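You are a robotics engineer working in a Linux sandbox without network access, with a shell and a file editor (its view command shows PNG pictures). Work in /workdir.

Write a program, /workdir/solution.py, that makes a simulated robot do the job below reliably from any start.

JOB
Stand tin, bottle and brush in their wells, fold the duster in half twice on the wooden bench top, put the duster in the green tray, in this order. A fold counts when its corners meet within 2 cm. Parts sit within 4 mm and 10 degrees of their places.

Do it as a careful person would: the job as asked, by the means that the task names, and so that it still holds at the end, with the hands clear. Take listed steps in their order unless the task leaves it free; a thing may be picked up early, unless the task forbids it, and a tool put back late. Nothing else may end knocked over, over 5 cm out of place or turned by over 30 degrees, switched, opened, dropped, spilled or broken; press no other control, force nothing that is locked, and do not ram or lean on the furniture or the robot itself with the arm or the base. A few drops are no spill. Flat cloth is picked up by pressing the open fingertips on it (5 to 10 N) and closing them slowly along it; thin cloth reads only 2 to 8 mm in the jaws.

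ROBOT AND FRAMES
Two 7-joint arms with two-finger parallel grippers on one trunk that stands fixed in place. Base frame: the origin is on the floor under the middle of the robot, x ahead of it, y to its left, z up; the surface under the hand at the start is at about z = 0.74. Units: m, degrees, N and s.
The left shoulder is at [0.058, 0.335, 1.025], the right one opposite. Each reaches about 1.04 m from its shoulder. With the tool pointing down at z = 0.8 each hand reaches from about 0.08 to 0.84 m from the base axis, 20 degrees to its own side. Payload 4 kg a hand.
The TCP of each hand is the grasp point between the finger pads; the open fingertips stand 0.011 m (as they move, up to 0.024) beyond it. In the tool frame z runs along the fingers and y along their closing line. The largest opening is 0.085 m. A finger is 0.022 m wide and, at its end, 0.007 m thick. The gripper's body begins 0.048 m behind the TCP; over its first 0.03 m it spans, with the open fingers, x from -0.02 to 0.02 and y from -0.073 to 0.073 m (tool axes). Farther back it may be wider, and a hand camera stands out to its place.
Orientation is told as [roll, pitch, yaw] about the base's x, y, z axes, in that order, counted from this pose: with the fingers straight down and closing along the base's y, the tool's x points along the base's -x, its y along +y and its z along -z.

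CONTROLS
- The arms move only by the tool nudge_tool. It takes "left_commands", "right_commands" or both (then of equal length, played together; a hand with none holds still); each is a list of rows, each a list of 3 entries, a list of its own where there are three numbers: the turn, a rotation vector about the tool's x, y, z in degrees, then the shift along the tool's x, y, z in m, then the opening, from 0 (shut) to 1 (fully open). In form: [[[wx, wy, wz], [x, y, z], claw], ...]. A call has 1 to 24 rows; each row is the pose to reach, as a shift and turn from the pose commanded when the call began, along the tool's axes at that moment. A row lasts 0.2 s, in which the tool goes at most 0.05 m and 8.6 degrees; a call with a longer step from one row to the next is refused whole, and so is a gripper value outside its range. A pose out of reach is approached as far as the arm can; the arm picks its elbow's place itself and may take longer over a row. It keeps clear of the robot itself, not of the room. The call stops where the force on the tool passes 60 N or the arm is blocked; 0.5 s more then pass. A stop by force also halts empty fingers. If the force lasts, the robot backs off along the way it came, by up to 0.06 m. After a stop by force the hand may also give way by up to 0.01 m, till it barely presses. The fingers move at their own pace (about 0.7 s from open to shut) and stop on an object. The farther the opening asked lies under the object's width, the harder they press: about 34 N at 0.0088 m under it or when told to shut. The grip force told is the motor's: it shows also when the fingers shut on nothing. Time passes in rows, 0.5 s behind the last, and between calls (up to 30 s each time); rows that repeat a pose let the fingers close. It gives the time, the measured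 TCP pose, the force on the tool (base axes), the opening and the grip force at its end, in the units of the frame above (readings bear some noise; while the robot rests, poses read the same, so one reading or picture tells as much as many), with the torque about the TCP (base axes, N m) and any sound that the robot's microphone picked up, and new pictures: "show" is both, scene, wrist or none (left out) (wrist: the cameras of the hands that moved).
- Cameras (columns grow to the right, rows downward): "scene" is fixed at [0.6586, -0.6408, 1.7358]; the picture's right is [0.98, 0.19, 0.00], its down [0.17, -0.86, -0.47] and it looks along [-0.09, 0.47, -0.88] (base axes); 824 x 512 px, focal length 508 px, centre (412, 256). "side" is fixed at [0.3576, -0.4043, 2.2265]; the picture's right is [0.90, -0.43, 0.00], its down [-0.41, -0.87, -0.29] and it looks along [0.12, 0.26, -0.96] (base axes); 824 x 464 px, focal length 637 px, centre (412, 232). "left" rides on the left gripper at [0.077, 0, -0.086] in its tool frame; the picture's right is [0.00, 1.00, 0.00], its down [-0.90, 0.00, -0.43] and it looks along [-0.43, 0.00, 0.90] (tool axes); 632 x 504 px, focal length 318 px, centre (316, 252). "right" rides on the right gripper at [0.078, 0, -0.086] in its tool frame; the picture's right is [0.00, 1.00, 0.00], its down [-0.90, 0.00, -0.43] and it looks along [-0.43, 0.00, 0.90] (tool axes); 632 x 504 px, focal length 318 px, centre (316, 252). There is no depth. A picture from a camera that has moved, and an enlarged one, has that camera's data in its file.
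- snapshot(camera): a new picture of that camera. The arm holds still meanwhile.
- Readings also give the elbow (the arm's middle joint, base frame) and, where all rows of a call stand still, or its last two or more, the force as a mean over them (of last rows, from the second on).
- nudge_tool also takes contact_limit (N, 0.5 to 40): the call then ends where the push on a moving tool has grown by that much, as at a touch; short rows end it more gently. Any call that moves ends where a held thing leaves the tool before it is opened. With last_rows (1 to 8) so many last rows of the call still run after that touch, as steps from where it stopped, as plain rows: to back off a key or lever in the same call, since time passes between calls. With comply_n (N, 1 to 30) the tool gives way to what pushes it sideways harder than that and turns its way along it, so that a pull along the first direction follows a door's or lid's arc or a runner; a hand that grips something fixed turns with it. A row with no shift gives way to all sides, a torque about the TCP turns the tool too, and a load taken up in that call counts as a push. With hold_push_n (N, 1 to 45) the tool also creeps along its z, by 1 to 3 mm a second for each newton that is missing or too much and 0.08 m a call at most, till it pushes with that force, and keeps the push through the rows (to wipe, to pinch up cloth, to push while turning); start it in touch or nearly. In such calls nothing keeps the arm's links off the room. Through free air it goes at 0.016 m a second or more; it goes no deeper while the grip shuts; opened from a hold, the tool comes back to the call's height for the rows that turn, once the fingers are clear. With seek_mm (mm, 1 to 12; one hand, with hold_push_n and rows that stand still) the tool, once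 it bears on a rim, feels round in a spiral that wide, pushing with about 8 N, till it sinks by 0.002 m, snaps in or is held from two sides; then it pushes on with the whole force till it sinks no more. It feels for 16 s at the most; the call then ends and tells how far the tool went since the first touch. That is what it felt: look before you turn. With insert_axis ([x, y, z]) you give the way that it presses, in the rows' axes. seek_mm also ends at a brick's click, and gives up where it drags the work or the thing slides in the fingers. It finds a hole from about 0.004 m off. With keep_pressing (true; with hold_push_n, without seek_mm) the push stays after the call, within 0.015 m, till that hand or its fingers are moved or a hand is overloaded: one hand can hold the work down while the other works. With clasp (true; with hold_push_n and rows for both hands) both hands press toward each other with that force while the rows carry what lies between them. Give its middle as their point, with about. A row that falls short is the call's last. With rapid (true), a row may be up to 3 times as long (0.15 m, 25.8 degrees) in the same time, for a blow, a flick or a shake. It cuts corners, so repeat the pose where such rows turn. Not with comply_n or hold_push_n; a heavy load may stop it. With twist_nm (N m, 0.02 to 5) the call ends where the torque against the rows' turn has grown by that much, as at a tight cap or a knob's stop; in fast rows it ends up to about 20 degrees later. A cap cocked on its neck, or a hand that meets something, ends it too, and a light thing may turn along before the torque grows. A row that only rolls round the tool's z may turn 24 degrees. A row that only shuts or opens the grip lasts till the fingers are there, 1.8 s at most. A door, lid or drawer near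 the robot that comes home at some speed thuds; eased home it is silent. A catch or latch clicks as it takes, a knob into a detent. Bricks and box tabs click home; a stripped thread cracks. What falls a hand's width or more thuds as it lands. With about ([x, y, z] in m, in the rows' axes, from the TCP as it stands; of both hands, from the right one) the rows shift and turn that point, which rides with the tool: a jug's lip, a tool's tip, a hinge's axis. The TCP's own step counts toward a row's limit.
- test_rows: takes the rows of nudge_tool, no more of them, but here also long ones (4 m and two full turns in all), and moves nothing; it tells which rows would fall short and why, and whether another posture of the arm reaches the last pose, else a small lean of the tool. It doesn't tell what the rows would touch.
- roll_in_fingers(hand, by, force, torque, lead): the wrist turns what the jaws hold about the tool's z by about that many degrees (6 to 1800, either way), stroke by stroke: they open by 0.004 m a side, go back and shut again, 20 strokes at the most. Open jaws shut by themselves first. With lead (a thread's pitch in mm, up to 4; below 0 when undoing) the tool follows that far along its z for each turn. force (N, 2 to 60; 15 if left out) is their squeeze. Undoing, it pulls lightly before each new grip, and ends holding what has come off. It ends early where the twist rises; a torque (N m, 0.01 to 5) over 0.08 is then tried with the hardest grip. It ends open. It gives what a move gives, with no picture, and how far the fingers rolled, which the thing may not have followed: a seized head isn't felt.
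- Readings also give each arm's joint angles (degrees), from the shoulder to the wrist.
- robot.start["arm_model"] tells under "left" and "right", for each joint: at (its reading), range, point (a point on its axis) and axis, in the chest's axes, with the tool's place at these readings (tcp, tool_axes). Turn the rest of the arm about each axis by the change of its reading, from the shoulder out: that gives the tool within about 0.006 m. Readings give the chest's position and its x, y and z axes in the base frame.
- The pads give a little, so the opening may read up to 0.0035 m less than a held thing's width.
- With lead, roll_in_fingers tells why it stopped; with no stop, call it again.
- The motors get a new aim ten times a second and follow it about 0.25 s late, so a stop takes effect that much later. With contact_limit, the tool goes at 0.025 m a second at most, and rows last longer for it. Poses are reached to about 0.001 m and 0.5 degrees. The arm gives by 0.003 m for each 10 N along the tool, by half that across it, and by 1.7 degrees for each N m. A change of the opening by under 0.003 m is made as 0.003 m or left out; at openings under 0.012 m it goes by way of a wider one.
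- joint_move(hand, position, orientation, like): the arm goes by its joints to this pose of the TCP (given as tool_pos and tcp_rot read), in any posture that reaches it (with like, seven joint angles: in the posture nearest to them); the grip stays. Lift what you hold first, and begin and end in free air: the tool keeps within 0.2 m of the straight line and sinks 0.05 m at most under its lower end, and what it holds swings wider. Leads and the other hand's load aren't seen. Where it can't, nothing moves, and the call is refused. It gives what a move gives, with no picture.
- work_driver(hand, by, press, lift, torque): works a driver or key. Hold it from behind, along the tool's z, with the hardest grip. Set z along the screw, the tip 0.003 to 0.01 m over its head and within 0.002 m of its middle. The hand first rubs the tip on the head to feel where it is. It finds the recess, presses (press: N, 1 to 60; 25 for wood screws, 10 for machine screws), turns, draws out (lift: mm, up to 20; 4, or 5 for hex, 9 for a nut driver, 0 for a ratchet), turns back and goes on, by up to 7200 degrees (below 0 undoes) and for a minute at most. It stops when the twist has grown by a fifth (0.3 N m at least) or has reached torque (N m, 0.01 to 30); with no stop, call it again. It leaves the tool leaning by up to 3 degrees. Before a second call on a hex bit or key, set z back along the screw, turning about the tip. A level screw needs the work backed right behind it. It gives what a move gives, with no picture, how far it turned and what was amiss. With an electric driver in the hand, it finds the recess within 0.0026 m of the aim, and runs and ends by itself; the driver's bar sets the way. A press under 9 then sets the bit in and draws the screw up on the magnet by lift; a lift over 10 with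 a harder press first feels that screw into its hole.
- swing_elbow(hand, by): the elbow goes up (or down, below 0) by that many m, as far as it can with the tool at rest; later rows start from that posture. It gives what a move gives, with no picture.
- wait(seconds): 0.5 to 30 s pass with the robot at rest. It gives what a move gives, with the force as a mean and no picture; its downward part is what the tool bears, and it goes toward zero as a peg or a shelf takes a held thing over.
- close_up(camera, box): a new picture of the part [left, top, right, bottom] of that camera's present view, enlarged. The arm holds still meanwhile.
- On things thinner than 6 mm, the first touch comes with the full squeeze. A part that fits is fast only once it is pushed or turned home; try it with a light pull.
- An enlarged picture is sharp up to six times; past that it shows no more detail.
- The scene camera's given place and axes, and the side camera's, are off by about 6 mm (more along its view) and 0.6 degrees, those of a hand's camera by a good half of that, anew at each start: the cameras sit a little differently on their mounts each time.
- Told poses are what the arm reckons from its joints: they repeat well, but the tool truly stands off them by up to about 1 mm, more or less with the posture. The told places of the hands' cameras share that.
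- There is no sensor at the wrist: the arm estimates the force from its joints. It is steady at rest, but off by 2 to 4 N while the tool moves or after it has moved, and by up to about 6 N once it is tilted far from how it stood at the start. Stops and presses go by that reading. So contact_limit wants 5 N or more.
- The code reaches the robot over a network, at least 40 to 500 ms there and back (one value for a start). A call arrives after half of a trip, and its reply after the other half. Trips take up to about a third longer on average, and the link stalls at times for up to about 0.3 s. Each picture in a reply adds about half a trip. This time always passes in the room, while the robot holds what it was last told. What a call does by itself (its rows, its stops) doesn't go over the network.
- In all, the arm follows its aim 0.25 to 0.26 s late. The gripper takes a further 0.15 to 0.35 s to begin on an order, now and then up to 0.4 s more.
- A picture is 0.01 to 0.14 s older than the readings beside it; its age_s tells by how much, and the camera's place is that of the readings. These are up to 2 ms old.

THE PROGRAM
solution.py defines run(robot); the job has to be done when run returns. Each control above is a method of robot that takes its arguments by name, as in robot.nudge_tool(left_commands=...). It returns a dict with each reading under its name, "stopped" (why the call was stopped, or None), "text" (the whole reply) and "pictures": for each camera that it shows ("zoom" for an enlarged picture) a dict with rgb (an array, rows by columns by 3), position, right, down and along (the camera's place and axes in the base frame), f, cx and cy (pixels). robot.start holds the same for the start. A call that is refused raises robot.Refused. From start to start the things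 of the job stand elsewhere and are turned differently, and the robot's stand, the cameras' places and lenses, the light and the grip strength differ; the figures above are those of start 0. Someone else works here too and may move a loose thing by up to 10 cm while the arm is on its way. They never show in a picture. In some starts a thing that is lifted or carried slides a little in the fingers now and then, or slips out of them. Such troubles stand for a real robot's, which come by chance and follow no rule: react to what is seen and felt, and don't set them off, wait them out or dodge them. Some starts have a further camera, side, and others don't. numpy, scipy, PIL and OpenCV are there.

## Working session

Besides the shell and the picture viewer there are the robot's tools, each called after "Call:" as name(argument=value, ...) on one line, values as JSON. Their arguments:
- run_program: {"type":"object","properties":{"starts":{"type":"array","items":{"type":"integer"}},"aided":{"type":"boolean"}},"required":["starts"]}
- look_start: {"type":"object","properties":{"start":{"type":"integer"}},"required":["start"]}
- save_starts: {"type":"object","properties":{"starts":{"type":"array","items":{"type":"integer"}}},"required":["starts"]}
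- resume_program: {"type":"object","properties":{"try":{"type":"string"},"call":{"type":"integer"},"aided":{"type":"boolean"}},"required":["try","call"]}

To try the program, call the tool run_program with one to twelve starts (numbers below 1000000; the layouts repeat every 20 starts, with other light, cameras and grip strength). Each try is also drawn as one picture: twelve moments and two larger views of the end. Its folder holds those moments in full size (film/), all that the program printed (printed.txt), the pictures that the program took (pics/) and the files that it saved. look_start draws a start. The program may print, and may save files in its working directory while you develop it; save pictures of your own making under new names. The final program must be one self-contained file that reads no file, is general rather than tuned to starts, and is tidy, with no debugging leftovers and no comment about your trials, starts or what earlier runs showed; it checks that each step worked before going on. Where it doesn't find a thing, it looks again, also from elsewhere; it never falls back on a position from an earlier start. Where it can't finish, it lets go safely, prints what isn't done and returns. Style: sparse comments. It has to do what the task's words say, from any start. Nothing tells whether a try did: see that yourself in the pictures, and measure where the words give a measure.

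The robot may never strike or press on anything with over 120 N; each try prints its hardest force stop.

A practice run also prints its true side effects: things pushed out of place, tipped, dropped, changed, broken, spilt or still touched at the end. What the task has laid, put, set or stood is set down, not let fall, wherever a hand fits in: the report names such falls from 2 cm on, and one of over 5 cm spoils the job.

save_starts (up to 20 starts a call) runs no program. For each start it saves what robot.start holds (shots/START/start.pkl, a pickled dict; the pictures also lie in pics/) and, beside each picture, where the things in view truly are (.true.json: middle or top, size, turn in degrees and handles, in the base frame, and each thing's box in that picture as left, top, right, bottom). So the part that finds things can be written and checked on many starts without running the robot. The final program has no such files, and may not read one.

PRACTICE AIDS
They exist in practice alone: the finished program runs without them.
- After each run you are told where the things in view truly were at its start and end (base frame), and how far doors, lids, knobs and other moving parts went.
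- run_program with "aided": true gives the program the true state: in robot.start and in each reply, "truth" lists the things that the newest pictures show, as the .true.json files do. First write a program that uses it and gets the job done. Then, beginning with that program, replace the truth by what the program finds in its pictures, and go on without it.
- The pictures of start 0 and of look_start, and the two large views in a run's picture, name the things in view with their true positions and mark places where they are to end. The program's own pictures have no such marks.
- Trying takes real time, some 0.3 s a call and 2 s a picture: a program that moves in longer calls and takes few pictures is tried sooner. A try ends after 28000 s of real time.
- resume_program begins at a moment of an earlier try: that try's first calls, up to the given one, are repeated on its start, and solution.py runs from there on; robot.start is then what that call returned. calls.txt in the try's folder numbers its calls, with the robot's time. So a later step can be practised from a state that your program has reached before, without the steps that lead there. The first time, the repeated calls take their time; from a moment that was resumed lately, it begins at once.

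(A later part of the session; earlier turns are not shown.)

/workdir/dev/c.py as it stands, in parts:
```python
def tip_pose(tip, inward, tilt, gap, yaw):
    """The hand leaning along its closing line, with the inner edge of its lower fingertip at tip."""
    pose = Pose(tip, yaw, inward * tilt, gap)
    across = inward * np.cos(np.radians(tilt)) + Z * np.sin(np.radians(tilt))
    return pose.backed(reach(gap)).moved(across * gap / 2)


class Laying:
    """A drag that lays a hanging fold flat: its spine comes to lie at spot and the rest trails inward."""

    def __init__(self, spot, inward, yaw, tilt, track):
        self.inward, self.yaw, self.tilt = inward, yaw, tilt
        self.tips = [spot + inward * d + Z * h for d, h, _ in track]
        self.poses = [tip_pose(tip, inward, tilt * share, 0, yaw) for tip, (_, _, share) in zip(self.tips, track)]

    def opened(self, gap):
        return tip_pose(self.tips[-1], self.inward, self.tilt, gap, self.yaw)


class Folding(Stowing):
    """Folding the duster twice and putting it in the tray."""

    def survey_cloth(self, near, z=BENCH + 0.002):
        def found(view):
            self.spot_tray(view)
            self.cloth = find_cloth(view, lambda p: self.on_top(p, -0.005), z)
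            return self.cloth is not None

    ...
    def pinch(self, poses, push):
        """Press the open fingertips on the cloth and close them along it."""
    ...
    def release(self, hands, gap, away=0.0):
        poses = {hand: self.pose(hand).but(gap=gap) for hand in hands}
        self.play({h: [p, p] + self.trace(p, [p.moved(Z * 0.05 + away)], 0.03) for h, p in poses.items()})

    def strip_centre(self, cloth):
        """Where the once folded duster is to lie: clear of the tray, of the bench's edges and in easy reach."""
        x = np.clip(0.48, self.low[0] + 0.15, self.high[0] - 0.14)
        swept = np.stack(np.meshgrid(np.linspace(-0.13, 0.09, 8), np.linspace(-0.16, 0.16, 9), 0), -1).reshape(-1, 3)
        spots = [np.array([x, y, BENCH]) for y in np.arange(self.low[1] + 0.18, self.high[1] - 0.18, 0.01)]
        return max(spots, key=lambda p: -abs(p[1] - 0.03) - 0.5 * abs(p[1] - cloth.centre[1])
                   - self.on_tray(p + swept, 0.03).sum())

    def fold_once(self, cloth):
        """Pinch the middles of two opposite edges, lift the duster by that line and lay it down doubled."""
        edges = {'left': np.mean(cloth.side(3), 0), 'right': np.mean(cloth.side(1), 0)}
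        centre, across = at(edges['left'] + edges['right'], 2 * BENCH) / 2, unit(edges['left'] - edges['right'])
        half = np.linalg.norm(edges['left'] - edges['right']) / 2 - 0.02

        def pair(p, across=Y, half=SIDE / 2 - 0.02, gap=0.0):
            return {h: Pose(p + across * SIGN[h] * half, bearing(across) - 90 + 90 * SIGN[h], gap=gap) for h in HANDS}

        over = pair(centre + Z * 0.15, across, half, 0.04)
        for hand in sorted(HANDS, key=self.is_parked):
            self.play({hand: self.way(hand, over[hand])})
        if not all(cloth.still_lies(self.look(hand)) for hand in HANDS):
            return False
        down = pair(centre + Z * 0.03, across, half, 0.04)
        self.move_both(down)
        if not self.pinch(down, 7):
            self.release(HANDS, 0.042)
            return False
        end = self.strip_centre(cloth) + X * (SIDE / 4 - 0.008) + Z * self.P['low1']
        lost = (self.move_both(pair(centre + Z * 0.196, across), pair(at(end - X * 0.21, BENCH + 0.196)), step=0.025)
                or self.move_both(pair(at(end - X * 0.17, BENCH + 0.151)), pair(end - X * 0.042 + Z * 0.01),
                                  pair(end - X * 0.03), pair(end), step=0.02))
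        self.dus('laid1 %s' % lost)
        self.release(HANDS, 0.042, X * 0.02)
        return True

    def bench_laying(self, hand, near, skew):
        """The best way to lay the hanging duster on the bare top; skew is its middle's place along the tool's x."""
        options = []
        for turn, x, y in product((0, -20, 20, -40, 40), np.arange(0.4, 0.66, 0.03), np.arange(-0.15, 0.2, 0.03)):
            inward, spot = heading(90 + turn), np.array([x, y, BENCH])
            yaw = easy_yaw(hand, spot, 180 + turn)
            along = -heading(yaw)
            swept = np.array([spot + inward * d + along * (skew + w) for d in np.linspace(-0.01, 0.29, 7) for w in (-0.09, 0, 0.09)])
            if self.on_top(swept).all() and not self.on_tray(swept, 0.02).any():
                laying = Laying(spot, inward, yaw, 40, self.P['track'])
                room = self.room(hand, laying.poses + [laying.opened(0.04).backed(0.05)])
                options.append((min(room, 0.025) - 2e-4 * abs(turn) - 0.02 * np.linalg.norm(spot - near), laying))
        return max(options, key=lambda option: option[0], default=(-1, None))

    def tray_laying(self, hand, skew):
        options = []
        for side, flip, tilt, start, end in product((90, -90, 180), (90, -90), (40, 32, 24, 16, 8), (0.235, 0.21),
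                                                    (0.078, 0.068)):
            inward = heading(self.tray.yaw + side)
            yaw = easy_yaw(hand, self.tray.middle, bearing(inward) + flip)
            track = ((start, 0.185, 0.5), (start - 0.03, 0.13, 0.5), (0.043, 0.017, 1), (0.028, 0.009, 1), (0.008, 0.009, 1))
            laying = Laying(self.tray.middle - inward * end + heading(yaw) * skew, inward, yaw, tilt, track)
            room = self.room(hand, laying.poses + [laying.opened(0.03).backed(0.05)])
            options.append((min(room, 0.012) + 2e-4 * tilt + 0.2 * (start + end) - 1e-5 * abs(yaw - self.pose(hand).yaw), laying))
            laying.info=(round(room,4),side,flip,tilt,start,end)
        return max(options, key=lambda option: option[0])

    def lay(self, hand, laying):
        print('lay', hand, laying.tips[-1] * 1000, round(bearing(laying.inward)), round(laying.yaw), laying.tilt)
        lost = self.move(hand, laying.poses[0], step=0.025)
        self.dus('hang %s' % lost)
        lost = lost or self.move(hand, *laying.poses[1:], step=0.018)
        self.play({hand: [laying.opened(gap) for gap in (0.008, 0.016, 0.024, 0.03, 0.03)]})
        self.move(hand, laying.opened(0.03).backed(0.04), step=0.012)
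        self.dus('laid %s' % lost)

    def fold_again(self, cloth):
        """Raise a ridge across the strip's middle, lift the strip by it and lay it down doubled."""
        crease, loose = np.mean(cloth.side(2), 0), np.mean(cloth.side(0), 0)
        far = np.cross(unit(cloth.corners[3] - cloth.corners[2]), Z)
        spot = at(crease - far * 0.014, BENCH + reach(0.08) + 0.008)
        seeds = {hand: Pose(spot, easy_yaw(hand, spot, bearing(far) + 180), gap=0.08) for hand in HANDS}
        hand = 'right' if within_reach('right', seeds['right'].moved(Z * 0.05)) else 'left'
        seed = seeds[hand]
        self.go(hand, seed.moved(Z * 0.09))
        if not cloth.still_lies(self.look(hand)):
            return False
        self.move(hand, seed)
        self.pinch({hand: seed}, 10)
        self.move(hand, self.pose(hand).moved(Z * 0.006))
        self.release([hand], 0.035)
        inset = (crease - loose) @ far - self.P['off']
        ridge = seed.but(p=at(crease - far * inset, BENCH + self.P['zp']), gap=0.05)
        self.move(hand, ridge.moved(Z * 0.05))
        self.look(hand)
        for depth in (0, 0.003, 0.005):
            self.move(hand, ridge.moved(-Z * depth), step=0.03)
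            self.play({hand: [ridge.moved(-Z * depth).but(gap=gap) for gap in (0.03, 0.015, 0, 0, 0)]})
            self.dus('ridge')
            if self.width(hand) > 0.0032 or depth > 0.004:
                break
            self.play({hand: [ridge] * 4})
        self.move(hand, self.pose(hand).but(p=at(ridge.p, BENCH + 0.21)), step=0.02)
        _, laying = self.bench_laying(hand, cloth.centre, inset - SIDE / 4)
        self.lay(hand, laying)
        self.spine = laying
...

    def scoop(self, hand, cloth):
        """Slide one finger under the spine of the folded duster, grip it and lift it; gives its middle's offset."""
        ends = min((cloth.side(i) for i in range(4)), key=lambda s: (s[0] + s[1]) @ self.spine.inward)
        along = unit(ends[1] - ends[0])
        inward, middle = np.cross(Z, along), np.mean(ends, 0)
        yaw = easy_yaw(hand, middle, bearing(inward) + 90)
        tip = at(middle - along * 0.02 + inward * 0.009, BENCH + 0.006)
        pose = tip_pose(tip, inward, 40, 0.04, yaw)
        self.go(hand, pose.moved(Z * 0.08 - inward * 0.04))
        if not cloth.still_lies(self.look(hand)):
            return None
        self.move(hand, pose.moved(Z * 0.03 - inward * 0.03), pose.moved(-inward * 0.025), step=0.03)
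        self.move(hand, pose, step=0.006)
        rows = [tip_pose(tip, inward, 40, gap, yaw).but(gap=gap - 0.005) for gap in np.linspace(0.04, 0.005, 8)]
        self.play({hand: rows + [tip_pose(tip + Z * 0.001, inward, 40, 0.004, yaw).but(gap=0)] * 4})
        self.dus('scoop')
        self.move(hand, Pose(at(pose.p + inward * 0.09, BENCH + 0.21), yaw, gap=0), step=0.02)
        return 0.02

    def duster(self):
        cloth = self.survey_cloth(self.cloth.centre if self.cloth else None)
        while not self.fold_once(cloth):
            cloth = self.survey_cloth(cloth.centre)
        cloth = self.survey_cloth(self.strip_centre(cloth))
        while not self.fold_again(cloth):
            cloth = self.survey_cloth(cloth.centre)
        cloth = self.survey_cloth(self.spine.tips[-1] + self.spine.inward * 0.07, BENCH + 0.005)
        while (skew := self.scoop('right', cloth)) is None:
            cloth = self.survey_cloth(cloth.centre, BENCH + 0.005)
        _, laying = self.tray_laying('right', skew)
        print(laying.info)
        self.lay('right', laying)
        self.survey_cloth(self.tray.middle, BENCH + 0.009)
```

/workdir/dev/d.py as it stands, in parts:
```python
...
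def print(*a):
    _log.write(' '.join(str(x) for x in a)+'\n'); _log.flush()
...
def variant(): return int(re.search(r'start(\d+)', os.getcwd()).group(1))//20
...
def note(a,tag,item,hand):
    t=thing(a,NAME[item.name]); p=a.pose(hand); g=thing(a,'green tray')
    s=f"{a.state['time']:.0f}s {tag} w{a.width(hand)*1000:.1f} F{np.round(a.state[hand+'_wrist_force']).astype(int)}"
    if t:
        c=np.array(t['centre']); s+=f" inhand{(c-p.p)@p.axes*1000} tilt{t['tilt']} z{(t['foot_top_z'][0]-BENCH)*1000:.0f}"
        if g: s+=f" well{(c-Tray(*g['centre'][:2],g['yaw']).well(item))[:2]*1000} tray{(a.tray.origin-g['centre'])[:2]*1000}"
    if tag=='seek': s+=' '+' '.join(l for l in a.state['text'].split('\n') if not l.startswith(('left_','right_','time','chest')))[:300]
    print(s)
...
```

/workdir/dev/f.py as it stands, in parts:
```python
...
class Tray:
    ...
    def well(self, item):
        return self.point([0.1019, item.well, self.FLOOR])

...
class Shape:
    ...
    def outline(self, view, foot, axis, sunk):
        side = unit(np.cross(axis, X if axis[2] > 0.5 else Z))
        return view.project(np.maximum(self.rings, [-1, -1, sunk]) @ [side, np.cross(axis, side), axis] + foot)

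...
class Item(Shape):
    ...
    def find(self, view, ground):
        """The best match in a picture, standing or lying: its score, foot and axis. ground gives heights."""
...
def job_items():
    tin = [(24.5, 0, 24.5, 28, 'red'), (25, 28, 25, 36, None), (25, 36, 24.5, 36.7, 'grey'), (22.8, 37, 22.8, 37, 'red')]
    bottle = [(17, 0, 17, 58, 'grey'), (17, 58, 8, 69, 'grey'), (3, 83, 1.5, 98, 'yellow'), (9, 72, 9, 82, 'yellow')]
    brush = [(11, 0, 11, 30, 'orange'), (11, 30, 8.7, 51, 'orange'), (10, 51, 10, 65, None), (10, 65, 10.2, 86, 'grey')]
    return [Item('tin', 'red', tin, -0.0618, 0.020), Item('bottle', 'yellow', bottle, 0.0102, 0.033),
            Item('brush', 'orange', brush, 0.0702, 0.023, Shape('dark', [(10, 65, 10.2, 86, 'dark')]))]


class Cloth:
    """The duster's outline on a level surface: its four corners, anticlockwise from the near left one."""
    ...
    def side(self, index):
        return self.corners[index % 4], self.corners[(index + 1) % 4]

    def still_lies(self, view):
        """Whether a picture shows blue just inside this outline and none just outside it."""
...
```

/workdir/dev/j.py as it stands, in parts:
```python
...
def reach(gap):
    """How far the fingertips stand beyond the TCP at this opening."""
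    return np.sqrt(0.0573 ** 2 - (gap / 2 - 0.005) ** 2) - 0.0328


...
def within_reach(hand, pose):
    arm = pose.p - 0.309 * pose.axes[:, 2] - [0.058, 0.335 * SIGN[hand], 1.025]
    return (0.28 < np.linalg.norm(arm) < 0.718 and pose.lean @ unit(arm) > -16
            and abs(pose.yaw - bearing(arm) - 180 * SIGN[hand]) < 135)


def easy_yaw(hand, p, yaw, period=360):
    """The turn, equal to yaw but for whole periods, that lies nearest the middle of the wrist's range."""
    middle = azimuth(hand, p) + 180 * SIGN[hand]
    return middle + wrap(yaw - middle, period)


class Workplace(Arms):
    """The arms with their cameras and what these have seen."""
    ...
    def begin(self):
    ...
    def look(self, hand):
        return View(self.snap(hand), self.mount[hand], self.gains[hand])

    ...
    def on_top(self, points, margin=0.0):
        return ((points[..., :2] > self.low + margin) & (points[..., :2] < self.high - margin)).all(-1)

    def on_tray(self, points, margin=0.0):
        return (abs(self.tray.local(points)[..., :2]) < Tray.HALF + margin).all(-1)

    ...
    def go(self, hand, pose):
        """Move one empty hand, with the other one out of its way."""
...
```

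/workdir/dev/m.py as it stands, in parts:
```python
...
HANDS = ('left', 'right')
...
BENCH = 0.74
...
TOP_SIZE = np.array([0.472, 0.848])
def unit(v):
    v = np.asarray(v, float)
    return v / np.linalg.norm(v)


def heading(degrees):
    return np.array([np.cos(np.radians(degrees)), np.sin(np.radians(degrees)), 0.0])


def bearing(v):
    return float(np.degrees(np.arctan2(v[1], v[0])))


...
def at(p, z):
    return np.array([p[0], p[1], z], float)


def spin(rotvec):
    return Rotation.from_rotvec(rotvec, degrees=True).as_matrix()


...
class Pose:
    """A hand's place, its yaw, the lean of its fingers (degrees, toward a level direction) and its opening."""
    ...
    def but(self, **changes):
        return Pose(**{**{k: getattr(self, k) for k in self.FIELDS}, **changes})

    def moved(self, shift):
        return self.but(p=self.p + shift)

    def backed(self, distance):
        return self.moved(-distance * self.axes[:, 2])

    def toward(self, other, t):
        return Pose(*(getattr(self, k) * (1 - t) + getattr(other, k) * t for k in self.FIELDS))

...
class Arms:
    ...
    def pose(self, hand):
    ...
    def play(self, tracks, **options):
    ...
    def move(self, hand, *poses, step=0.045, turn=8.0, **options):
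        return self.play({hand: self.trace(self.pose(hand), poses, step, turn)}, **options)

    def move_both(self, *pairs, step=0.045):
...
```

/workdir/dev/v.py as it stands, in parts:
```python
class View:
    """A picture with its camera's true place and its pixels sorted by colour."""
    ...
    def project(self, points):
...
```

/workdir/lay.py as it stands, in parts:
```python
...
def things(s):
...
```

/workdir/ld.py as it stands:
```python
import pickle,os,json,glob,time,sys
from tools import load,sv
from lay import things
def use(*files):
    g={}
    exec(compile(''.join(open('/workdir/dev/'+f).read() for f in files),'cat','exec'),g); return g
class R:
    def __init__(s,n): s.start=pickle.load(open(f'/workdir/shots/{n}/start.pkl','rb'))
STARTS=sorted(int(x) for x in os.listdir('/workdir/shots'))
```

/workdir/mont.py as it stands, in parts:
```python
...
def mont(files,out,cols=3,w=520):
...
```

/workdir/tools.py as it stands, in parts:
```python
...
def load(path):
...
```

View /workdir/v/m.png

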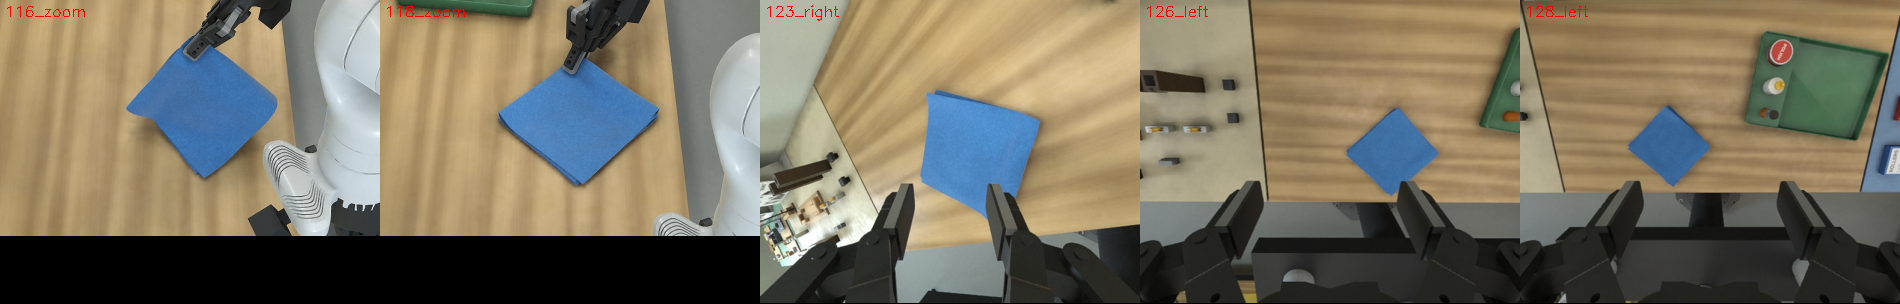

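Call:
resume_program(try="020_start166", call=78, aided=true)

```text
start 166: the program ran to its end; ended at 178 s after 22 calls; force stops 0; side effects: none; picture: runs/022_start166/film.png
truly, at the start (base frame, m): green tray middle [0.604, -0.266, 0.752], turned 81.0 degrees; polish tin middle [0.722, 0.236, 0.758], turned 105.0 degrees; oil bottle middle [0.44, 0.272, 0.789], turned -83.0 degrees; track brush middle [0.608, 0.289, 0.783], turned 14.0 degrees; duster middle [0.54, 0.06, 0.742], its own corners [[0.365, 0.199, 0.741], [0.398, -0.111, 0.741], [0.715, -0.076, 0.742], [0.679, 0.22, 0.741]], 98% lying open; wooden bench top top [0.562, -0.025, 0.74], turned 90.0 degrees; green tray top [0.598, -0.306, 0.744], turned 81.0 degrees; guide block middle [0.545, 0.455, 0.751], turned -90.0 degrees; guide block middle [0.615, 0.455, 0.751], turned -90.0 degrees; sash stile middle [0.615, 0.53, 0.8], turned -180.0 degrees; rivet carton middle [0.56, -0.51, 0.748], turned 0.0 degrees; sash roller middle [0.52, 0.54, 0.758], turned -90.0 degrees; roller carton middle [0.425, -0.51, 0.75], turned 0.0 degrees
truly, at the end (base frame, m): green tray middle [0.604, -0.266, 0.752], turned 81.0 degrees; polish tin middle [0.682, -0.176, 0.762], turned 157.0 degrees; oil bottle middle [0.611, -0.164, 0.793], turned -99.0 degrees; track brush middle [0.552, -0.155, 0.787], turned 7.0 degrees; duster middle [0.476, 0.102, 0.747], its own corners [[0.47, 0.206, 0.743], [0.47, 0.202, 0.742], [0.495, 0.209, 0.744], [0.493, 0.207, 0.748]], 27% lying open; wooden bench top top [0.562, -0.025, 0.74], turned 90.0 degrees; green tray top [0.598, -0.306, 0.744], turned 81.0 degrees; roller carton middle [0.425, -0.51, 0.75], turned 0.0 degrees; brown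 card box right front ear middle [0.402, -0.681, 0.741], turned to -0.0 degrees (shut 90.0, open 0.0); brown card box inner wall middle [0.515, -0.621, 0.741], turned to -0.0 degrees (shut 90.0, open 0.0); brown card box wall top middle [0.515, -0.65, 0.741], turned to -0.0 degrees (shut 90.0, open 0.0); brown card box front wall middle [0.515, -0.68, 0.741], turned to -0.0 degrees (shut 90.0, open 0.0); brown card box right side middle [0.402, -0.798, 0.741], turned to 0.0 degrees (shut 90.0, open 0.0); brown card box middle [0.515, -0.798, 0.741], turned -180.0 degrees; guide block middle [0.545, 0.455, 0.751], turned -90.0 degrees; guide block middle [0.615, 0.455, 0.751], turned -90.0 degrees
truly, parts that move: brown card box right front ear turns from 90 (shut) to 0 (open) degrees: -0 at the start, -0 to -0 on the way, -0 at the end; brown card box inner wall turns from 90 (shut) to 0 (open) degrees: -0 at the start, -0 to -0 on the way, -0 at the end; brown card box wall top turns from 90 (shut) to 0 (open) degrees: -0 at the start, -0 to -0 on the way, -0 at the end; brown card box front wall turns from 90 (shut) to 0 (open) degrees: -0 at the start, -0 to -0 on the way, -0 at the end; brown card box right side turns from 90 (shut) to 0 (open) degrees: 0 at the start, 0 to 0 on the way, 0 at the end; brown card box left front ear turns from 90 (shut) to 0 (open) degrees: -0 at the start, -0 to -0 on the way, -0 at the end
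```

Call:
resume_program(try="020_start166", call=78, aided=true)

```text
start 166: the program ran to its end; ended at 178 s after 20 calls; force stops 0; side effects: none; picture: runs/023_start166/film.png
truly, at the start (base frame, m): green tray middle [0.604, -0.266, 0.752], turned 81.0 degrees; polish tin middle [0.722, 0.236, 0.758], turned 105.0 degrees; oil bottle middle [0.44, 0.272, 0.789], turned -83.0 degrees; track brush middle [0.608, 0.289, 0.783], turned 14.0 degrees; duster middle [0.54, 0.06, 0.742], its own corners [[0.365, 0.199, 0.741], [0.398, -0.111, 0.741], [0.715, -0.076, 0.742], [0.679, 0.22, 0.741]], 98% lying open; wooden bench top top [0.562, -0.025, 0.74], turned 90.0 degrees; green tray top [0.598, -0.306, 0.744], turned 81.0 degrees; guide block middle [0.545, 0.455, 0.751], turned -90.0 degrees; guide block middle [0.615, 0.455, 0.751], turned -90.0 degrees; sash stile middle [0.615, 0.53, 0.8], turned -180.0 degrees; rivet carton middle [0.56, -0.51, 0.748], turned 0.0 degrees; sash roller middle [0.52, 0.54, 0.758], turned -90.0 degrees; roller carton middle [0.425, -0.51, 0.75], turned 0.0 degrees
truly, at the end (base frame, m): green tray middle [0.604, -0.266, 0.752], turned 81.0 degrees; polish tin middle [0.682, -0.176, 0.762], turned 157.0 degrees; oil bottle middle [0.611, -0.164, 0.793], turned -99.0 degrees; track brush middle [0.552, -0.155, 0.787], turned 7.0 degrees; duster middle [0.482, 0.093, 0.746], its own corners [[0.483, 0.202, 0.745], [0.478, 0.192, 0.742], [0.5, 0.2, 0.741], [0.503, 0.198, 0.744]], 27% lying open; wooden bench top top [0.562, -0.025, 0.74], turned 90.0 degrees; green tray top [0.598, -0.306, 0.744], turned 81.0 degrees; guide block middle [0.545, 0.455, 0.751], turned -90.0 degrees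; sash stile middle [0.615, 0.53, 0.8], turned -180.0 degrees; guide block middle [0.615, 0.455, 0.751], turned -90.0 degrees
truly, parts that move: brown card box right front ear turns from 90 (shut) to 0 (open) degrees: -0 at the start, -0 to -0 on the way, -0 at the end; brown card box inner wall turns from 90 (shut) to 0 (open) degrees: -0 at the start, -0 to -0 on the way, -0 at the end; brown card box wall top turns from 90 (shut) to 0 (open) degrees: -0 at the start, -0 to -0 on the way, -0 at the end; brown card box front wall turns from 90 (shut) to 0 (open) degrees: -0 at the start, -0 to -0 on the way, -0 at the end; brown card box right side turns from 90 (shut) to 0 (open) degrees: 0 at the start, 0 to 0 on the way, 0 at the end; brown card box left front ear turns from 90 (shut) to 0 (open) degrees: -0 at the start, -0 to -0 on the way, -0 at the end
```

Call:
resume_program(try="020_start166", call=78, aided=true)

```text
start 166: the program ran to its end; ended at 176 s after 20 calls; force stops 0; side effects: none; picture: runs/024_start166/film.png
truly, at the start (base frame, m): green tray middle [0.604, -0.266, 0.752], turned 81.0 degrees; polish tin middle [0.722, 0.236, 0.758], turned 105.0 degrees; oil bottle middle [0.44, 0.272, 0.789], turned -83.0 degrees; track brush middle [0.608, 0.289, 0.783], turned 14.0 degrees; duster middle [0.54, 0.06, 0.742], its own corners [[0.365, 0.199, 0.741], [0.398, -0.111, 0.741], [0.715, -0.076, 0.742], [0.679, 0.22, 0.741]], 98% lying open; wooden bench top top [0.562, -0.025, 0.74], turned 90.0 degrees; green tray top [0.598, -0.306, 0.744], turned 81.0 degrees; guide block middle [0.545, 0.455, 0.751], turned -90.0 degrees; guide block middle [0.615, 0.455, 0.751], turned -90.0 degrees; sash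 stile middle [0.615, 0.53, 0.8], turned -180.0 degrees; rivet carton middle [0.56, -0.51, 0.748], turned 0.0 degrees; sash roller middle [0.52, 0.54, 0.758], turned -90.0 degrees; roller carton middle [0.425, -0.51, 0.75], turned 0.0 degrees
truly, at the end (base frame, m): green tray middle [0.604, -0.266, 0.752], turned 81.0 degrees; polish tin middle [0.682, -0.176, 0.762], turned 157.0 degrees; oil bottle middle [0.611, -0.164, 0.793], turned -99.0 degrees; track brush middle [0.552, -0.155, 0.787], turned 7.0 degrees; duster middle [0.443, 0.083, 0.756], its own corners [[0.398, 0.16, 0.75], [0.399, 0.149, 0.741], [0.418, 0.16, 0.741], [0.416, 0.155, 0.743]], 19% lying open; wooden bench top top [0.562, -0.025, 0.74], turned 90.0 degrees; green tray top [0.598, -0.306, 0.744], turned 81.0 degrees; guide block middle [0.545, 0.455, 0.751], turned -90.0 degrees; sash stile middle [0.615, 0.53, 0.8], turned -180.0 degrees; guide block middle [0.615, 0.455, 0.751], turned -90.0 degrees
truly, parts that move: brown card box right front ear turns from 90 (shut) to 0 (open) degrees: -0 at the start, -0 to -0 on the way, -0 at the end; brown card box inner wall turns from 90 (shut) to 0 (open) degrees: -0 at the start, -0 to -0 on the way, -0 at the end; brown card box wall top turns from 90 (shut) to 0 (open) degrees: -0 at the start, -0 to -0 on the way, -0 at the end; brown card box front wall turns from 90 (shut) to 0 (open) degrees: -0 at the start, -0 to -0 on the way, -0 at the end; brown card box right side turns from 90 (shut) to 0 (open) degrees: 0 at the start, 0 to 0 on the way, 0 at the end; brown card box left front ear turns from 90 (shut) to 0 (open) degrees: -0 at the start, -0 to -0 on the way, -0 at the end
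```

```bash
cd /workdir && cat > rr.sh <<'E'
#!/bin/bash
# rr.sh FIRST LAST npics width : logs and zoom pictures of resumed runs
cd /workdir; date; F=""
for n in $(seq -f %03g $1 $2); do for d in runs/${n}_start*; do echo == $d; grep -v -e '^  ' -e '^$' -e Traceback $d/log.txt | cut -c1-260; F="$F $(ls $d/pics/*.png | grep -e zoom -e mark | tail -${3:-4})"; done; done
python3 mont.py ${5:-${3:-4}} ${4:-380} $F
E
chmod +x rr.sh; ./rr.sh 21 24 3 300 6
```

```text
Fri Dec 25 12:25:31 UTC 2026
== runs/021_start166
0.014 0.08 45
140s seen [158.9 321.9] 0.97 yaw-1 top14 D 10 5 | 318 317 | 320 315
154s pinch w85.3/3.6
OFF 157s right 5 0 [ 472.    86.5 1000. ] -180 [45.  0.  0.] [69.3, 28.3, 6.5, 96.6, 53.7, 47.1, -99.8] right joints allow a turn about the tool's z of: [110.0, -280.0]
160s hang w85.3/3.6 top266 D 13 16 | 19 5 | 14 19 (-6 7 -1) (-4 -12 -2) (6 0 -1) (6 3 3)
168s laid w85.3/3.6
OFF 174s right 116 46 [415. 110. 960.] -180 [10.  0.  0.] [88.5, 35.2, 67.8, 123.7, 90.8, -35.8, -175.4] right hand out of reach, approached as far as the arm can: row 5 (row 5: joint 7 at its end (1 is at the shoulder); short by 0.014 m and 6.0 degrees) right
182s seen [160.8 162.9] 0.95 yaw-45 top20 D 11 14 | 8 5 | 10 15 (-4 2 2) (-7 -4 -3) (5 3 -1) (7 -1 1)
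== runs/022_start166
0.014 0.04 45
140s seen [158.9 322.1] 0.97 yaw-0 top14 D 10 5 | 318 317 | 320 315
152s pinch w85.3/2.3
OFF 156s right 5 1 [ 470.7   86.8 1000. ] -180 [45.  0.  0.] [68.9, 28.6, 5.7, 95.9, 53.6, 48.0, -99.0] right joints allow a turn about the tool's z of: [110.0, -280.0]
158s hang w85.3/2.3 top250 D 32 26 | 38 11 | 34 35 (-15 18 1) (-9 -20 2) (11 -4 -4) (15 6 0)
166s laid w85.3/2.1
OFF 172s right 117 46 [415. 110. 960.] -180 [10.  0.  0.] [87.2, 34.1, 65.1, 123.4, 91.8, -33.6, -176.2] right hand out of reach, approached as far as the arm can: row 5 (row 5: joint 7 at its end (1 is at the shoulder); short by 0.015 m and 6.0 degrees) right
177s seen [156.4 181.6] 0.90 yaw-44 top32 D 24 26 | 4 5 | 25 24 (-12 0 -1) (-12 -4 -2) (13 3 0) (11 1 4)
== runs/023_start166
0.025 0.05 25
140s seen [159.  322.5] 0.97 yaw-1 top14 D 10 5 | 318 317 | 320 315
157s pinch w85.3/6.5
OFF 160s right 5 1 [ 459.7   86.1 1000. ] -180 [25.  0.  0.] [49.1, 29.9, -12.9, 82.3, 32.7, 59.6, -74.5] right joints allow a turn about the tool's z of: [150.0, -270.0]
OFF 164s right 24 0 [ 459.7  330.  1002. ] -180 [25.  0.  0.] [67.0, 68.9, -7.0, 2.2, 30.2, 97.8, -62.0] right hand out of reach, approached as far as the arm can: row 10 (row 10: joint 4 at its end (1 is at the shoulder); short by 0.024 m and 0.0 degrees) rig
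164s hang w85.3/3.6 top262 D 21 20 | 27 6 | 22 24 (-10 12 3) (-7 -15 1) (7 -1 -4) (10 3 -1)
171s laid w85.3/3.6
178s seen [171.  162.9] 0.93 yaw43 top26 D 20 23 | 12 5 | 18 26 (-8 4 2) (-13 -6 -1) (9 2 -2) (12 0 1)
== runs/024_start166
0.014 0.05 0
140s seen [157.9 322.5] 0.98 yaw-0 top14 D 10 5 | 318 317 | 320 315
157s pinch w85.3/5.2
OFF 160s right 6 0 [ 472.3   86.2 1000. ] -180 [0. 0. 0.] [35.0, 43.0, -24.0, 55.8, 16.1, 84.5, -55.0] right joints allow a turn about the tool's z of: [140.0, -250.0]
OFF 162s right 120 0 [ 470.   330.  1004.3] -180 [0. 0. 0.] [52.6, 67.2, -18.8, 1.1, 18.6, 111.8, -53.0] right hand out of reach, approached as far as the arm can: row 6 (row 6: joint 4 at its end (1 is at the shoulder); short by 0.022 m and 0.0 degrees) right
162s hang w85.3/3.6 top250 D 21 19 | 18 11 | 28 19 (-1 15 4) (-10 0 3) (3 -11 -6) (8 -3 -1)
OFF 164s right 95 23 [465.3 195.3 903.3] -198 [11.3 11.3  0. ] [52.9, 67.3, -18.7, 1.3, 18.6, 110.7, -53.8] right hand out of reach, approached as far as the arm can: row 1 (row 1: joint 4 at its end (1 is at the shoulder); short by 0.009 m and 0.0 degrees) ri
169s laid w85.3/3.1
176s seen [162.  154.3] 0.70 yaw-9 top46 D 20 22 | 14 6 | 22 18 (-10 4 6) (-9 -7 -3) (10 4 -3) (8 -1 -1)
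```

View /workdir/v/m.png

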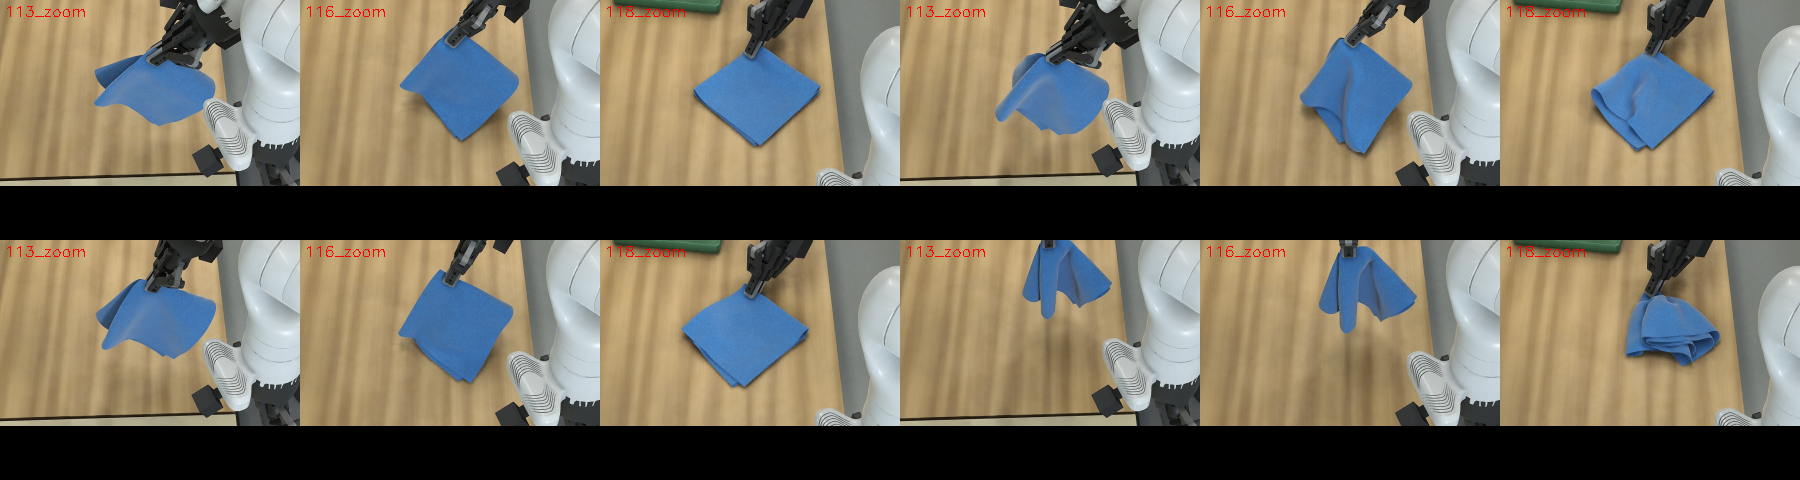

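```bash
cd /workdir && cp dev/c.py dev/c_old.py && python3 - <<'E'
s=open('dev/c.py').read()
a=s.index("class Laying:"); b=s.index("class Folding")
s=s[:a]+'''class Laying:
    """A drag that lays the hanging duster flat. Its fold comes to lie at spot, with the rest inward of it.

    track gives the fingertips' distance from spot, their height and how far the hand has come from hang, its
    first pose, to its last one.
    """

    def __init__(self, spot, inward, yaw, tilt, hang, trail, track):
        self.inward, self.yaw, self.tilt = inward, yaw, tilt
        self.tip = spot + trail * track[-1][0] + Z * track[-1][1]
        self.poses = [hang.toward(self.opened(0), share).but(p=spot + trail * d + Z * h).backed(reach(0))
                      for d, h, share in track]

    def opened(self, gap):
        return tip_pose(self.tip, self.inward, self.tilt, gap, self.yaw)


'''+s[b:]
a=s.index("    def bench_laying"); b=s.index("    def tray_laying")
s=s[:a]+'''    def bench_laying(self, hand, near):
        """The best way to lay the duster, hanging by its middle, on the bare top."""
        options = []
        swept = np.array([[0, 0, 0], [0.11, 0.115, 0], [0.11, -0.115, 0], [0.2, 0.08, 0], [0.2, -0.08, 0], [0.3, 0, 0]])
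        for turn, x, y in product((135, 120, 105, 90), np.arange(0.42, 0.66, 0.03), np.arange(-0.15, 0.2, 0.03)):
            spot = np.array([x, y, BENCH])
            covered = spot + swept @ spin(Z * turn).T
            if self.on_top(covered, 0.01).all() and not self.on_tray(covered, 0.04).any():
                hang = Pose(spot, easy_yaw(hand, spot, turn + 90), heading(turn - 90) * self.P['pitch'], 0)
                laying = Laying(spot, heading(turn - 45), hang.yaw - 45, 40, hang, heading(turn), self.P['track'])
                room = self.room(hand, laying.poses + [laying.opened(0.04).backed(0.05)])
                options.append((min(room, 0.025) + 2e-4 * turn - 0.05 * np.linalg.norm(spot - near), laying))
        return max(options, key=lambda option: option[0], default=(-1, None))

'''+s[b:]
s=s.replace("""laying = Laying(self.tray.middle - inward * end + heading(yaw) * skew, inward, yaw, tilt, track)""",
"""spot = self.tray.middle - inward * end + heading(yaw) * skew
            laying = Laying(spot, inward, yaw, tilt, Pose(spot, yaw, gap=0), inward, track)""")
s=s.replace("laying.tips[-1]","laying.tip").replace("self.spine.tips[-1]","self.spine.tip")
a=s.index("    def fold_again"); b=s.index("    def scoop")
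s=s[:a]+'''    def fold_again(self, cloth):
        """Pinch the middle of the first fold, lift the duster by it and lay it down doubled again."""
        crease = np.mean(cloth.side(2), 0)
        far = np.cross(unit(cloth.corners[3] - cloth.corners[2]), Z)
        gap = self.P['gap']
        spot = at(crease - far * self.P['inset'], BENCH + reach(gap) + 0.008)
        hand = 'left'
        seed = Pose(spot, easy_yaw(hand, spot, bearing(far) + 180), gap=gap)
        self.go(hand, seed.moved(Z * 0.09))
        if not cloth.still_lies(self.look(hand)):
            return False
        self.move(hand, seed)
        self.pinch({hand: seed}, self.P['push'])
        _, laying = self.bench_laying(hand, at([0.56, 0.0], BENCH))
        now, lean = self.pose(hand), far * self.P['pitch']
        self.move(hand, now.but(p=at(now.p - far * 0.03, BENCH + 0.1), lean=lean / 2),
                  now.but(p=at(now.p - far * 0.08, BENCH + 0.26), lean=lean), step=0.02)
        self.lay(hand, laying)
        self.spine = laying
        return True

'''+s[b:]
s=s.replace("""        self.release(HANDS, 0.042, X * 0.02)
""","""        if self.P['iron']:
            self.play({h: [self.pose(h).but(gap=0.03)] for h in HANDS})
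            self.move_both(*[{h: self.pose(h).but(p=at(self.pose(h).p + X * d, BENCH + reach(0.03) + self.P['iron'])) for h in HANDS} for d in (0, 0.035)], step=0.008)
        self.release(HANDS, 0.042, X * 0.02)
""")
open('dev/c.py','w').write(s)
E
cat > dev/r4.py <<'E'
def run(robot):
    a=Folding(robot); k=variant()%3
    a.P=dict(low1=0.03,iron=[0,0.007,0.004][k],pitch=45,gap=0.08,inset=0.014,push=10,track=((0.33,0.24,0),(0.3,0.195,0.1),(0.2,0.14,0.4),(0.045,0.02,1),(0.028,0.01,1),(0.008,0.01,1)))
    print('iron',a.P['iron'])
    try:
        a.begin()
        for it in a.items: it.foot=None
        a.duster()
    except Exception: print(traceback.format_exc())
E
cat > t12.py <<'E'
from ld import *
globals().update(use('m.py','v.py','f.py','j.py','c.py'))
NAME={'tin':'polish tin','bottle':'oil bottle','brush':'track brush'}
np.set_printoptions(precision=2,suppress=True,linewidth=200)
for s in range(20):
    a=Folding(R(s)); T=things(s); g=T['green tray']; a.tray=Tray(*g['centre'][:2],g['yaw']); b=np.array(T['wooden bench top']['top'][:2]); a.low,a.high=b-TOP_SIZE/2,b+TOP_SIZE/2
    a.P=dict(pitch=45,track=((0.33,0.24,0),(0.3,0.195,0.1),(0.2,0.14,0.4),(0.045,0.02,1),(0.028,0.01,1),(0.008,0.01,1)))
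    for it in a.items: it.foot=a.tray.well(it)
    c=Cloth(np.array(T['duster']['own_corners']),BENCH); t=time.time(); sc=a.strip_centre(c)
    ok=within_reach('left',Pose(sc+[.065,0,.03],180))
    m,l=a.bench_laying('left',at([.56,0],BENCH)); m2,l2=a.tray_laying('right',0.02)
    print(s,c.centre[:2],sc[:2],ok,round(m,3),l and (l.tip[:2],round(bearing(l.inward))),'|',l2.info,round(bearing(l2.inward)),round(l2.yaw),'items',[np.round(np.array(T[n]['centre'][:2])-c.centre[:2],2).tolist() for n in NAME.values()])
E
python3 t12.py
```

```text
0 [0.59 0.01] [0.53 0.03] True 0.046 (array([0.57, 0.01]), 60) | (np.float64(0.0781), 90, 90, 32, 0.235, 0.078) 92 -178 items [[-0.0, 0.26], [0.17, 0.11], [0.14, 0.17]]
1 [0.44 0.06] [0.48 0.03] True 0.046 (array([0.57, 0.01]), 60) | (np.float64(0.0405), 90, 90, 32, 0.235, 0.078) 78 -192 items [[0.15, 0.26], [0.02, 0.2], [0.22, 0.03]]
2 [0.44 0.01] [0.48 0.03] True 0.046 (array([0.57, 0.01]), 60) | (np.float64(0.0571), -90, 90, 32, 0.235, 0.078) 85 -185 items [[0.18, 0.12], [0.15, 0.27], [0.01, 0.21]]
3 [0.51 0.08] [0.48 0.03] True 0.046 (array([0.57, 0.01]), 60) | (np.float64(0.0263), 90, 90, 40, 0.235, 0.078) 78 -192 items [[0.13, 0.2], [0.22, 0.1], [0.04, 0.21]]
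4 [0.54 0.06] [0.48 0.03] True 0.046 (array([0.57, 0.01]), 60) | (np.float64(0.0305), 90, 90, 40, 0.235, 0.078) 77 -193 items [[0.1, 0.24], [0.21, 0.06], [-0.14, 0.17]]
5 [0.45 0.21] [0.48 0.16] True 0.044 (array([0.6 , 0.04]), 60) | (np.float64(0.009), 180, 90, 8, 0.235, 0.068) 93 -177 items [[0.09, 0.18], [0.21, 0.22], [0.2, 0.14]]
6 [0.54 0.06] [0.48 0.09] True 0.044 (array([0.6 , 0.04]), 60) | (np.float64(0.0095), -90, -90, 32, 0.235, 0.078) -9 -99 items [[0.18, 0.17], [-0.1, 0.21], [0.07, 0.23]]
7 [0.49 0.16] [0.48 0.14] True 0.042 (array([0.6 , 0.07]), 60) | (np.float64(0.0567), -90, -90, 32, 0.235, 0.078) -62 -152 items [[0.18, 0.23], [0.02, 0.18], [0.1, 0.23]]
8 [0.44 0.11] [0.48 0.11] True 0.044 (array([0.6 , 0.01]), 60) | (np.float64(0.0567), -90, -90, 32, 0.235, 0.078) -57 -147 items [[0.18, 0.19], [-0.15, 0.18], [-0.01, 0.18]]
9 [ 0.49 -0.04] [0.48 0.03] True 0.044 (array([ 0.6 , -0.02]), 60) | (np.float64(0.0568), -90, -90, 40, 0.235, 0.078) -73 -163 items [[0.09, 0.32], [0.09, 0.19], [0.18, 0.21]]
10 [0.49 0.11] [0.48 0.12] True 0.046 (array([0.57, 0.01]), 60) | (np.float64(0.0521), 90, -90, 40, 0.235, 0.078) -25 -115 items [[0.11, 0.2], [-0.08, 0.17], [0.05, 0.27]]
11 [0.54 0.11] [0.48 0.09] True 0.046 (array([0.57, 0.01]), 60) | (np.float64(0.0338), 90, 90, 40, 0.235, 0.078) 65 -205 items [[0.2, 0.19], [-0.04, 0.23], [0.12, 0.26]]
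12 [0.55 0.07] [0.48 0.06] True 0.046 (array([0.57, 0.01]), 60) | (np.float64(0.0589), 90, 90, 40, 0.235, 0.078) 79 -191 items [[0.12, 0.22], [-0.11, 0.27], [0.08, 0.29]]
13 [0.53 0.09] [0.48 0.06] True 0.046 (array([0.57, 0.01]), 60) | (np.float64(0.0449), -90, -90, 24, 0.235, 0.078) -12 -102 items [[0.15, 0.21], [0.02, 0.16], [0.08, 0.24]]
14 [0.42 0.02] [0.48 0.03] True 0.046 (array([0.57, 0.01]), 60) | (np.float64(0.0554), 90, 90, 24, 0.235, 0.078) 93 -177 items [[0.15, 0.2], [0.04, 0.22], [0.22, 0.1]]
15 [0.41 0.11] [0.48 0.13] True 0.044 (array([0.6 , 0.04]), 60) | (np.float64(0.0588), 90, 90, 24, 0.235, 0.078) 106 -164 items [[0.24, 0.14], [-0.04, 0.24], [0.05, 0.18]]
16 [ 0.51 -0.06] [0.48 0.03] True 0.044 (array([ 0.6 , -0.02]), 60) | (np.float64(0.0311), 90, 90, 32, 0.235, 0.078) 83 -187 items [[-0.03, 0.23], [0.22, 0.02], [0.18, 0.21]]
17 [0.54 0.06] [0.48 0.06] True 0.046 (array([0.57, 0.01]), 60) | (np.float64(0.0508), 90, 90, 40, 0.235, 0.078) 69 -201 items [[0.0, 0.22], [0.2, 0.18], [0.1, 0.21]]
18 [0.54 0.01] [0.48 0.03] True 0.046 (array([0.57, 0.01]), 60) | (np.float64(0.0242), -90, 90, 40, 0.235, 0.078) 60 -210 items [[0.22, 0.18], [-0.0, 0.23], [0.19, 0.02]]
19 [0.52 0.05] [0.48 0.03] True 0.046 (array([0.57, 0.01]), 60) | (np.float64(0.0371), 90, 90, 24, 0.235, 0.078) 98 -172 items [[0.21, 0.22], [0.06, 0.25], [0.22, 0.13]]
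```

```bash
cd /workdir && cat > ds.py <<'E'
from ld import *
import cv2,numpy as np
NAME={'tin':'polish tin','bottle':'oil bottle','brush':'track brush'}
def looks(pat):
    for f in sorted(glob.glob(f'/workdir/runs/{pat}/look*.pkl')):
        l=pickle.load(open(f,'rb')); l['pic']['rgb']=cv2.imdecode(l['pic']['jpg'],1); l['T']={}
        for t in l['truth']: l['T'].setdefault(t['name'],t)
        l['f']=f[14:]; yield l
E
cat > t15.py <<'E'
from ds import *
globals().update(use('m.py','v.py','f.py','j.py'))
np.set_printoptions(precision=2,suppress=True,linewidth=200)
from mont import mont
ims=[]; good={k:[] for k in NAME}
for pat in sys.argv[1:]:
  for l in looks(pat):
    v=View(l['pic'],l['mount'],l['gains']); a=Workplace.__new__(Workplace); a.low,a.high=l['low'],l['high']; a.tray=l['tray'] and Tray(*l['tray'])
    for it in job_items():
        if it.name in l['seated']: continue
        sc,foot,ax=it.find(v,a.ground); t=l['T'].get(NAME[it.name])
        if t and t['foot_top_z'][0]>0.765: continue
        if sc>0.55:
            e=(foot-t['centre'])[:2]*1000 if t else np.array([999,999])
            if abs(e).max()>5 or ax[2]<1:
                if t and a.tray and np.linalg.norm((a.tray.well(it)-t['centre'])[:2])<0.005: continue
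                print(len(ims),l['f'],it.name,round(sc,2),e,ax,foot); im=v.raw[...,::-1].copy()
                for r in it.outline(v,foot,ax,0): cv2.polylines(im,[cv2.convexHull(np.int32(r))],True,(255,0,255),1)
                c=np.int32(v.project(foot)); im=np.pad(im,((80,80),(100,100),(0,0))); c=np.clip(c,0,[631,503]); ims.append(im[c[1]:c[1]+160,c[0]:c[0]+200])
            else: good[it.name].append(np.r_[e,sc])
for k,x in good.items(): x=np.array(x); print(k,len(x),x.mean(0),x.std(0),np.percentile(x[:,2],[0,5,20]))
if ims: mont(ims[:32],'v/m.png',8,200)
E
time python3 t15.py '020_*'
```

```text
0 020_start140/look002.pkl tin 0.72 [  23.88 -806.38] [-0.01 -1.    0.  ] [ 0.61 -0.54  0.77]
1 020_start153/look002.pkl tin 0.7 [-118.5  -772.21] [ 0.25 -0.97  0.  ] [ 0.56 -0.48  0.77]
2 020_start166/look004.pkl brush 0.77 [-23.15  12.22] [ 0.91 -0.42  0.  ] [0.58 0.3  0.75]
3 020_start170/look002.pkl tin 0.63 [ -90.04 -753.82] [0. 0. 1.] [ 0.51 -0.44  0.74]
4 020_start175/look001.pkl tin 0.68 [-21.46   8.13] [ 0.96 -0.27  0.  ] [0.63 0.26 0.77]
5 020_start176/look002.pkl tin 0.77 [  74.09 -758.43] [-0. -1.  0.] [ 0.56 -0.59  0.77]
6 020_start178/look001.pkl tin 0.73 [-0.66  4.31] [-0.13 -0.99  0.  ] [0.75 0.19 0.77]
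7 020_start178/look002.pkl tin 0.78 [-194.05 -730.65] [0.02 1.   0.  ] [ 0.56 -0.54  0.77]
8 020_start178/look002.pkl brush 0.85 [ 7.7  24.57] [-0.36 -0.93  0.  ] [0.74 0.05 0.75]
tin 24 [0.52 0.17 0.92] [1.38 1.51 0.07] [0.67 0.83 0.89]
bottle 23 [-0.02  0.55  0.83] [1.92 1.19 0.08] [0.66 0.69 0.75]
brush 30 [ 0.16 -0.15  0.84] [1.4  1.06 0.06] [0.71 0.74 0.78]
real	0m16.262s
user	0m16.102s
sys	0m0.210s
```

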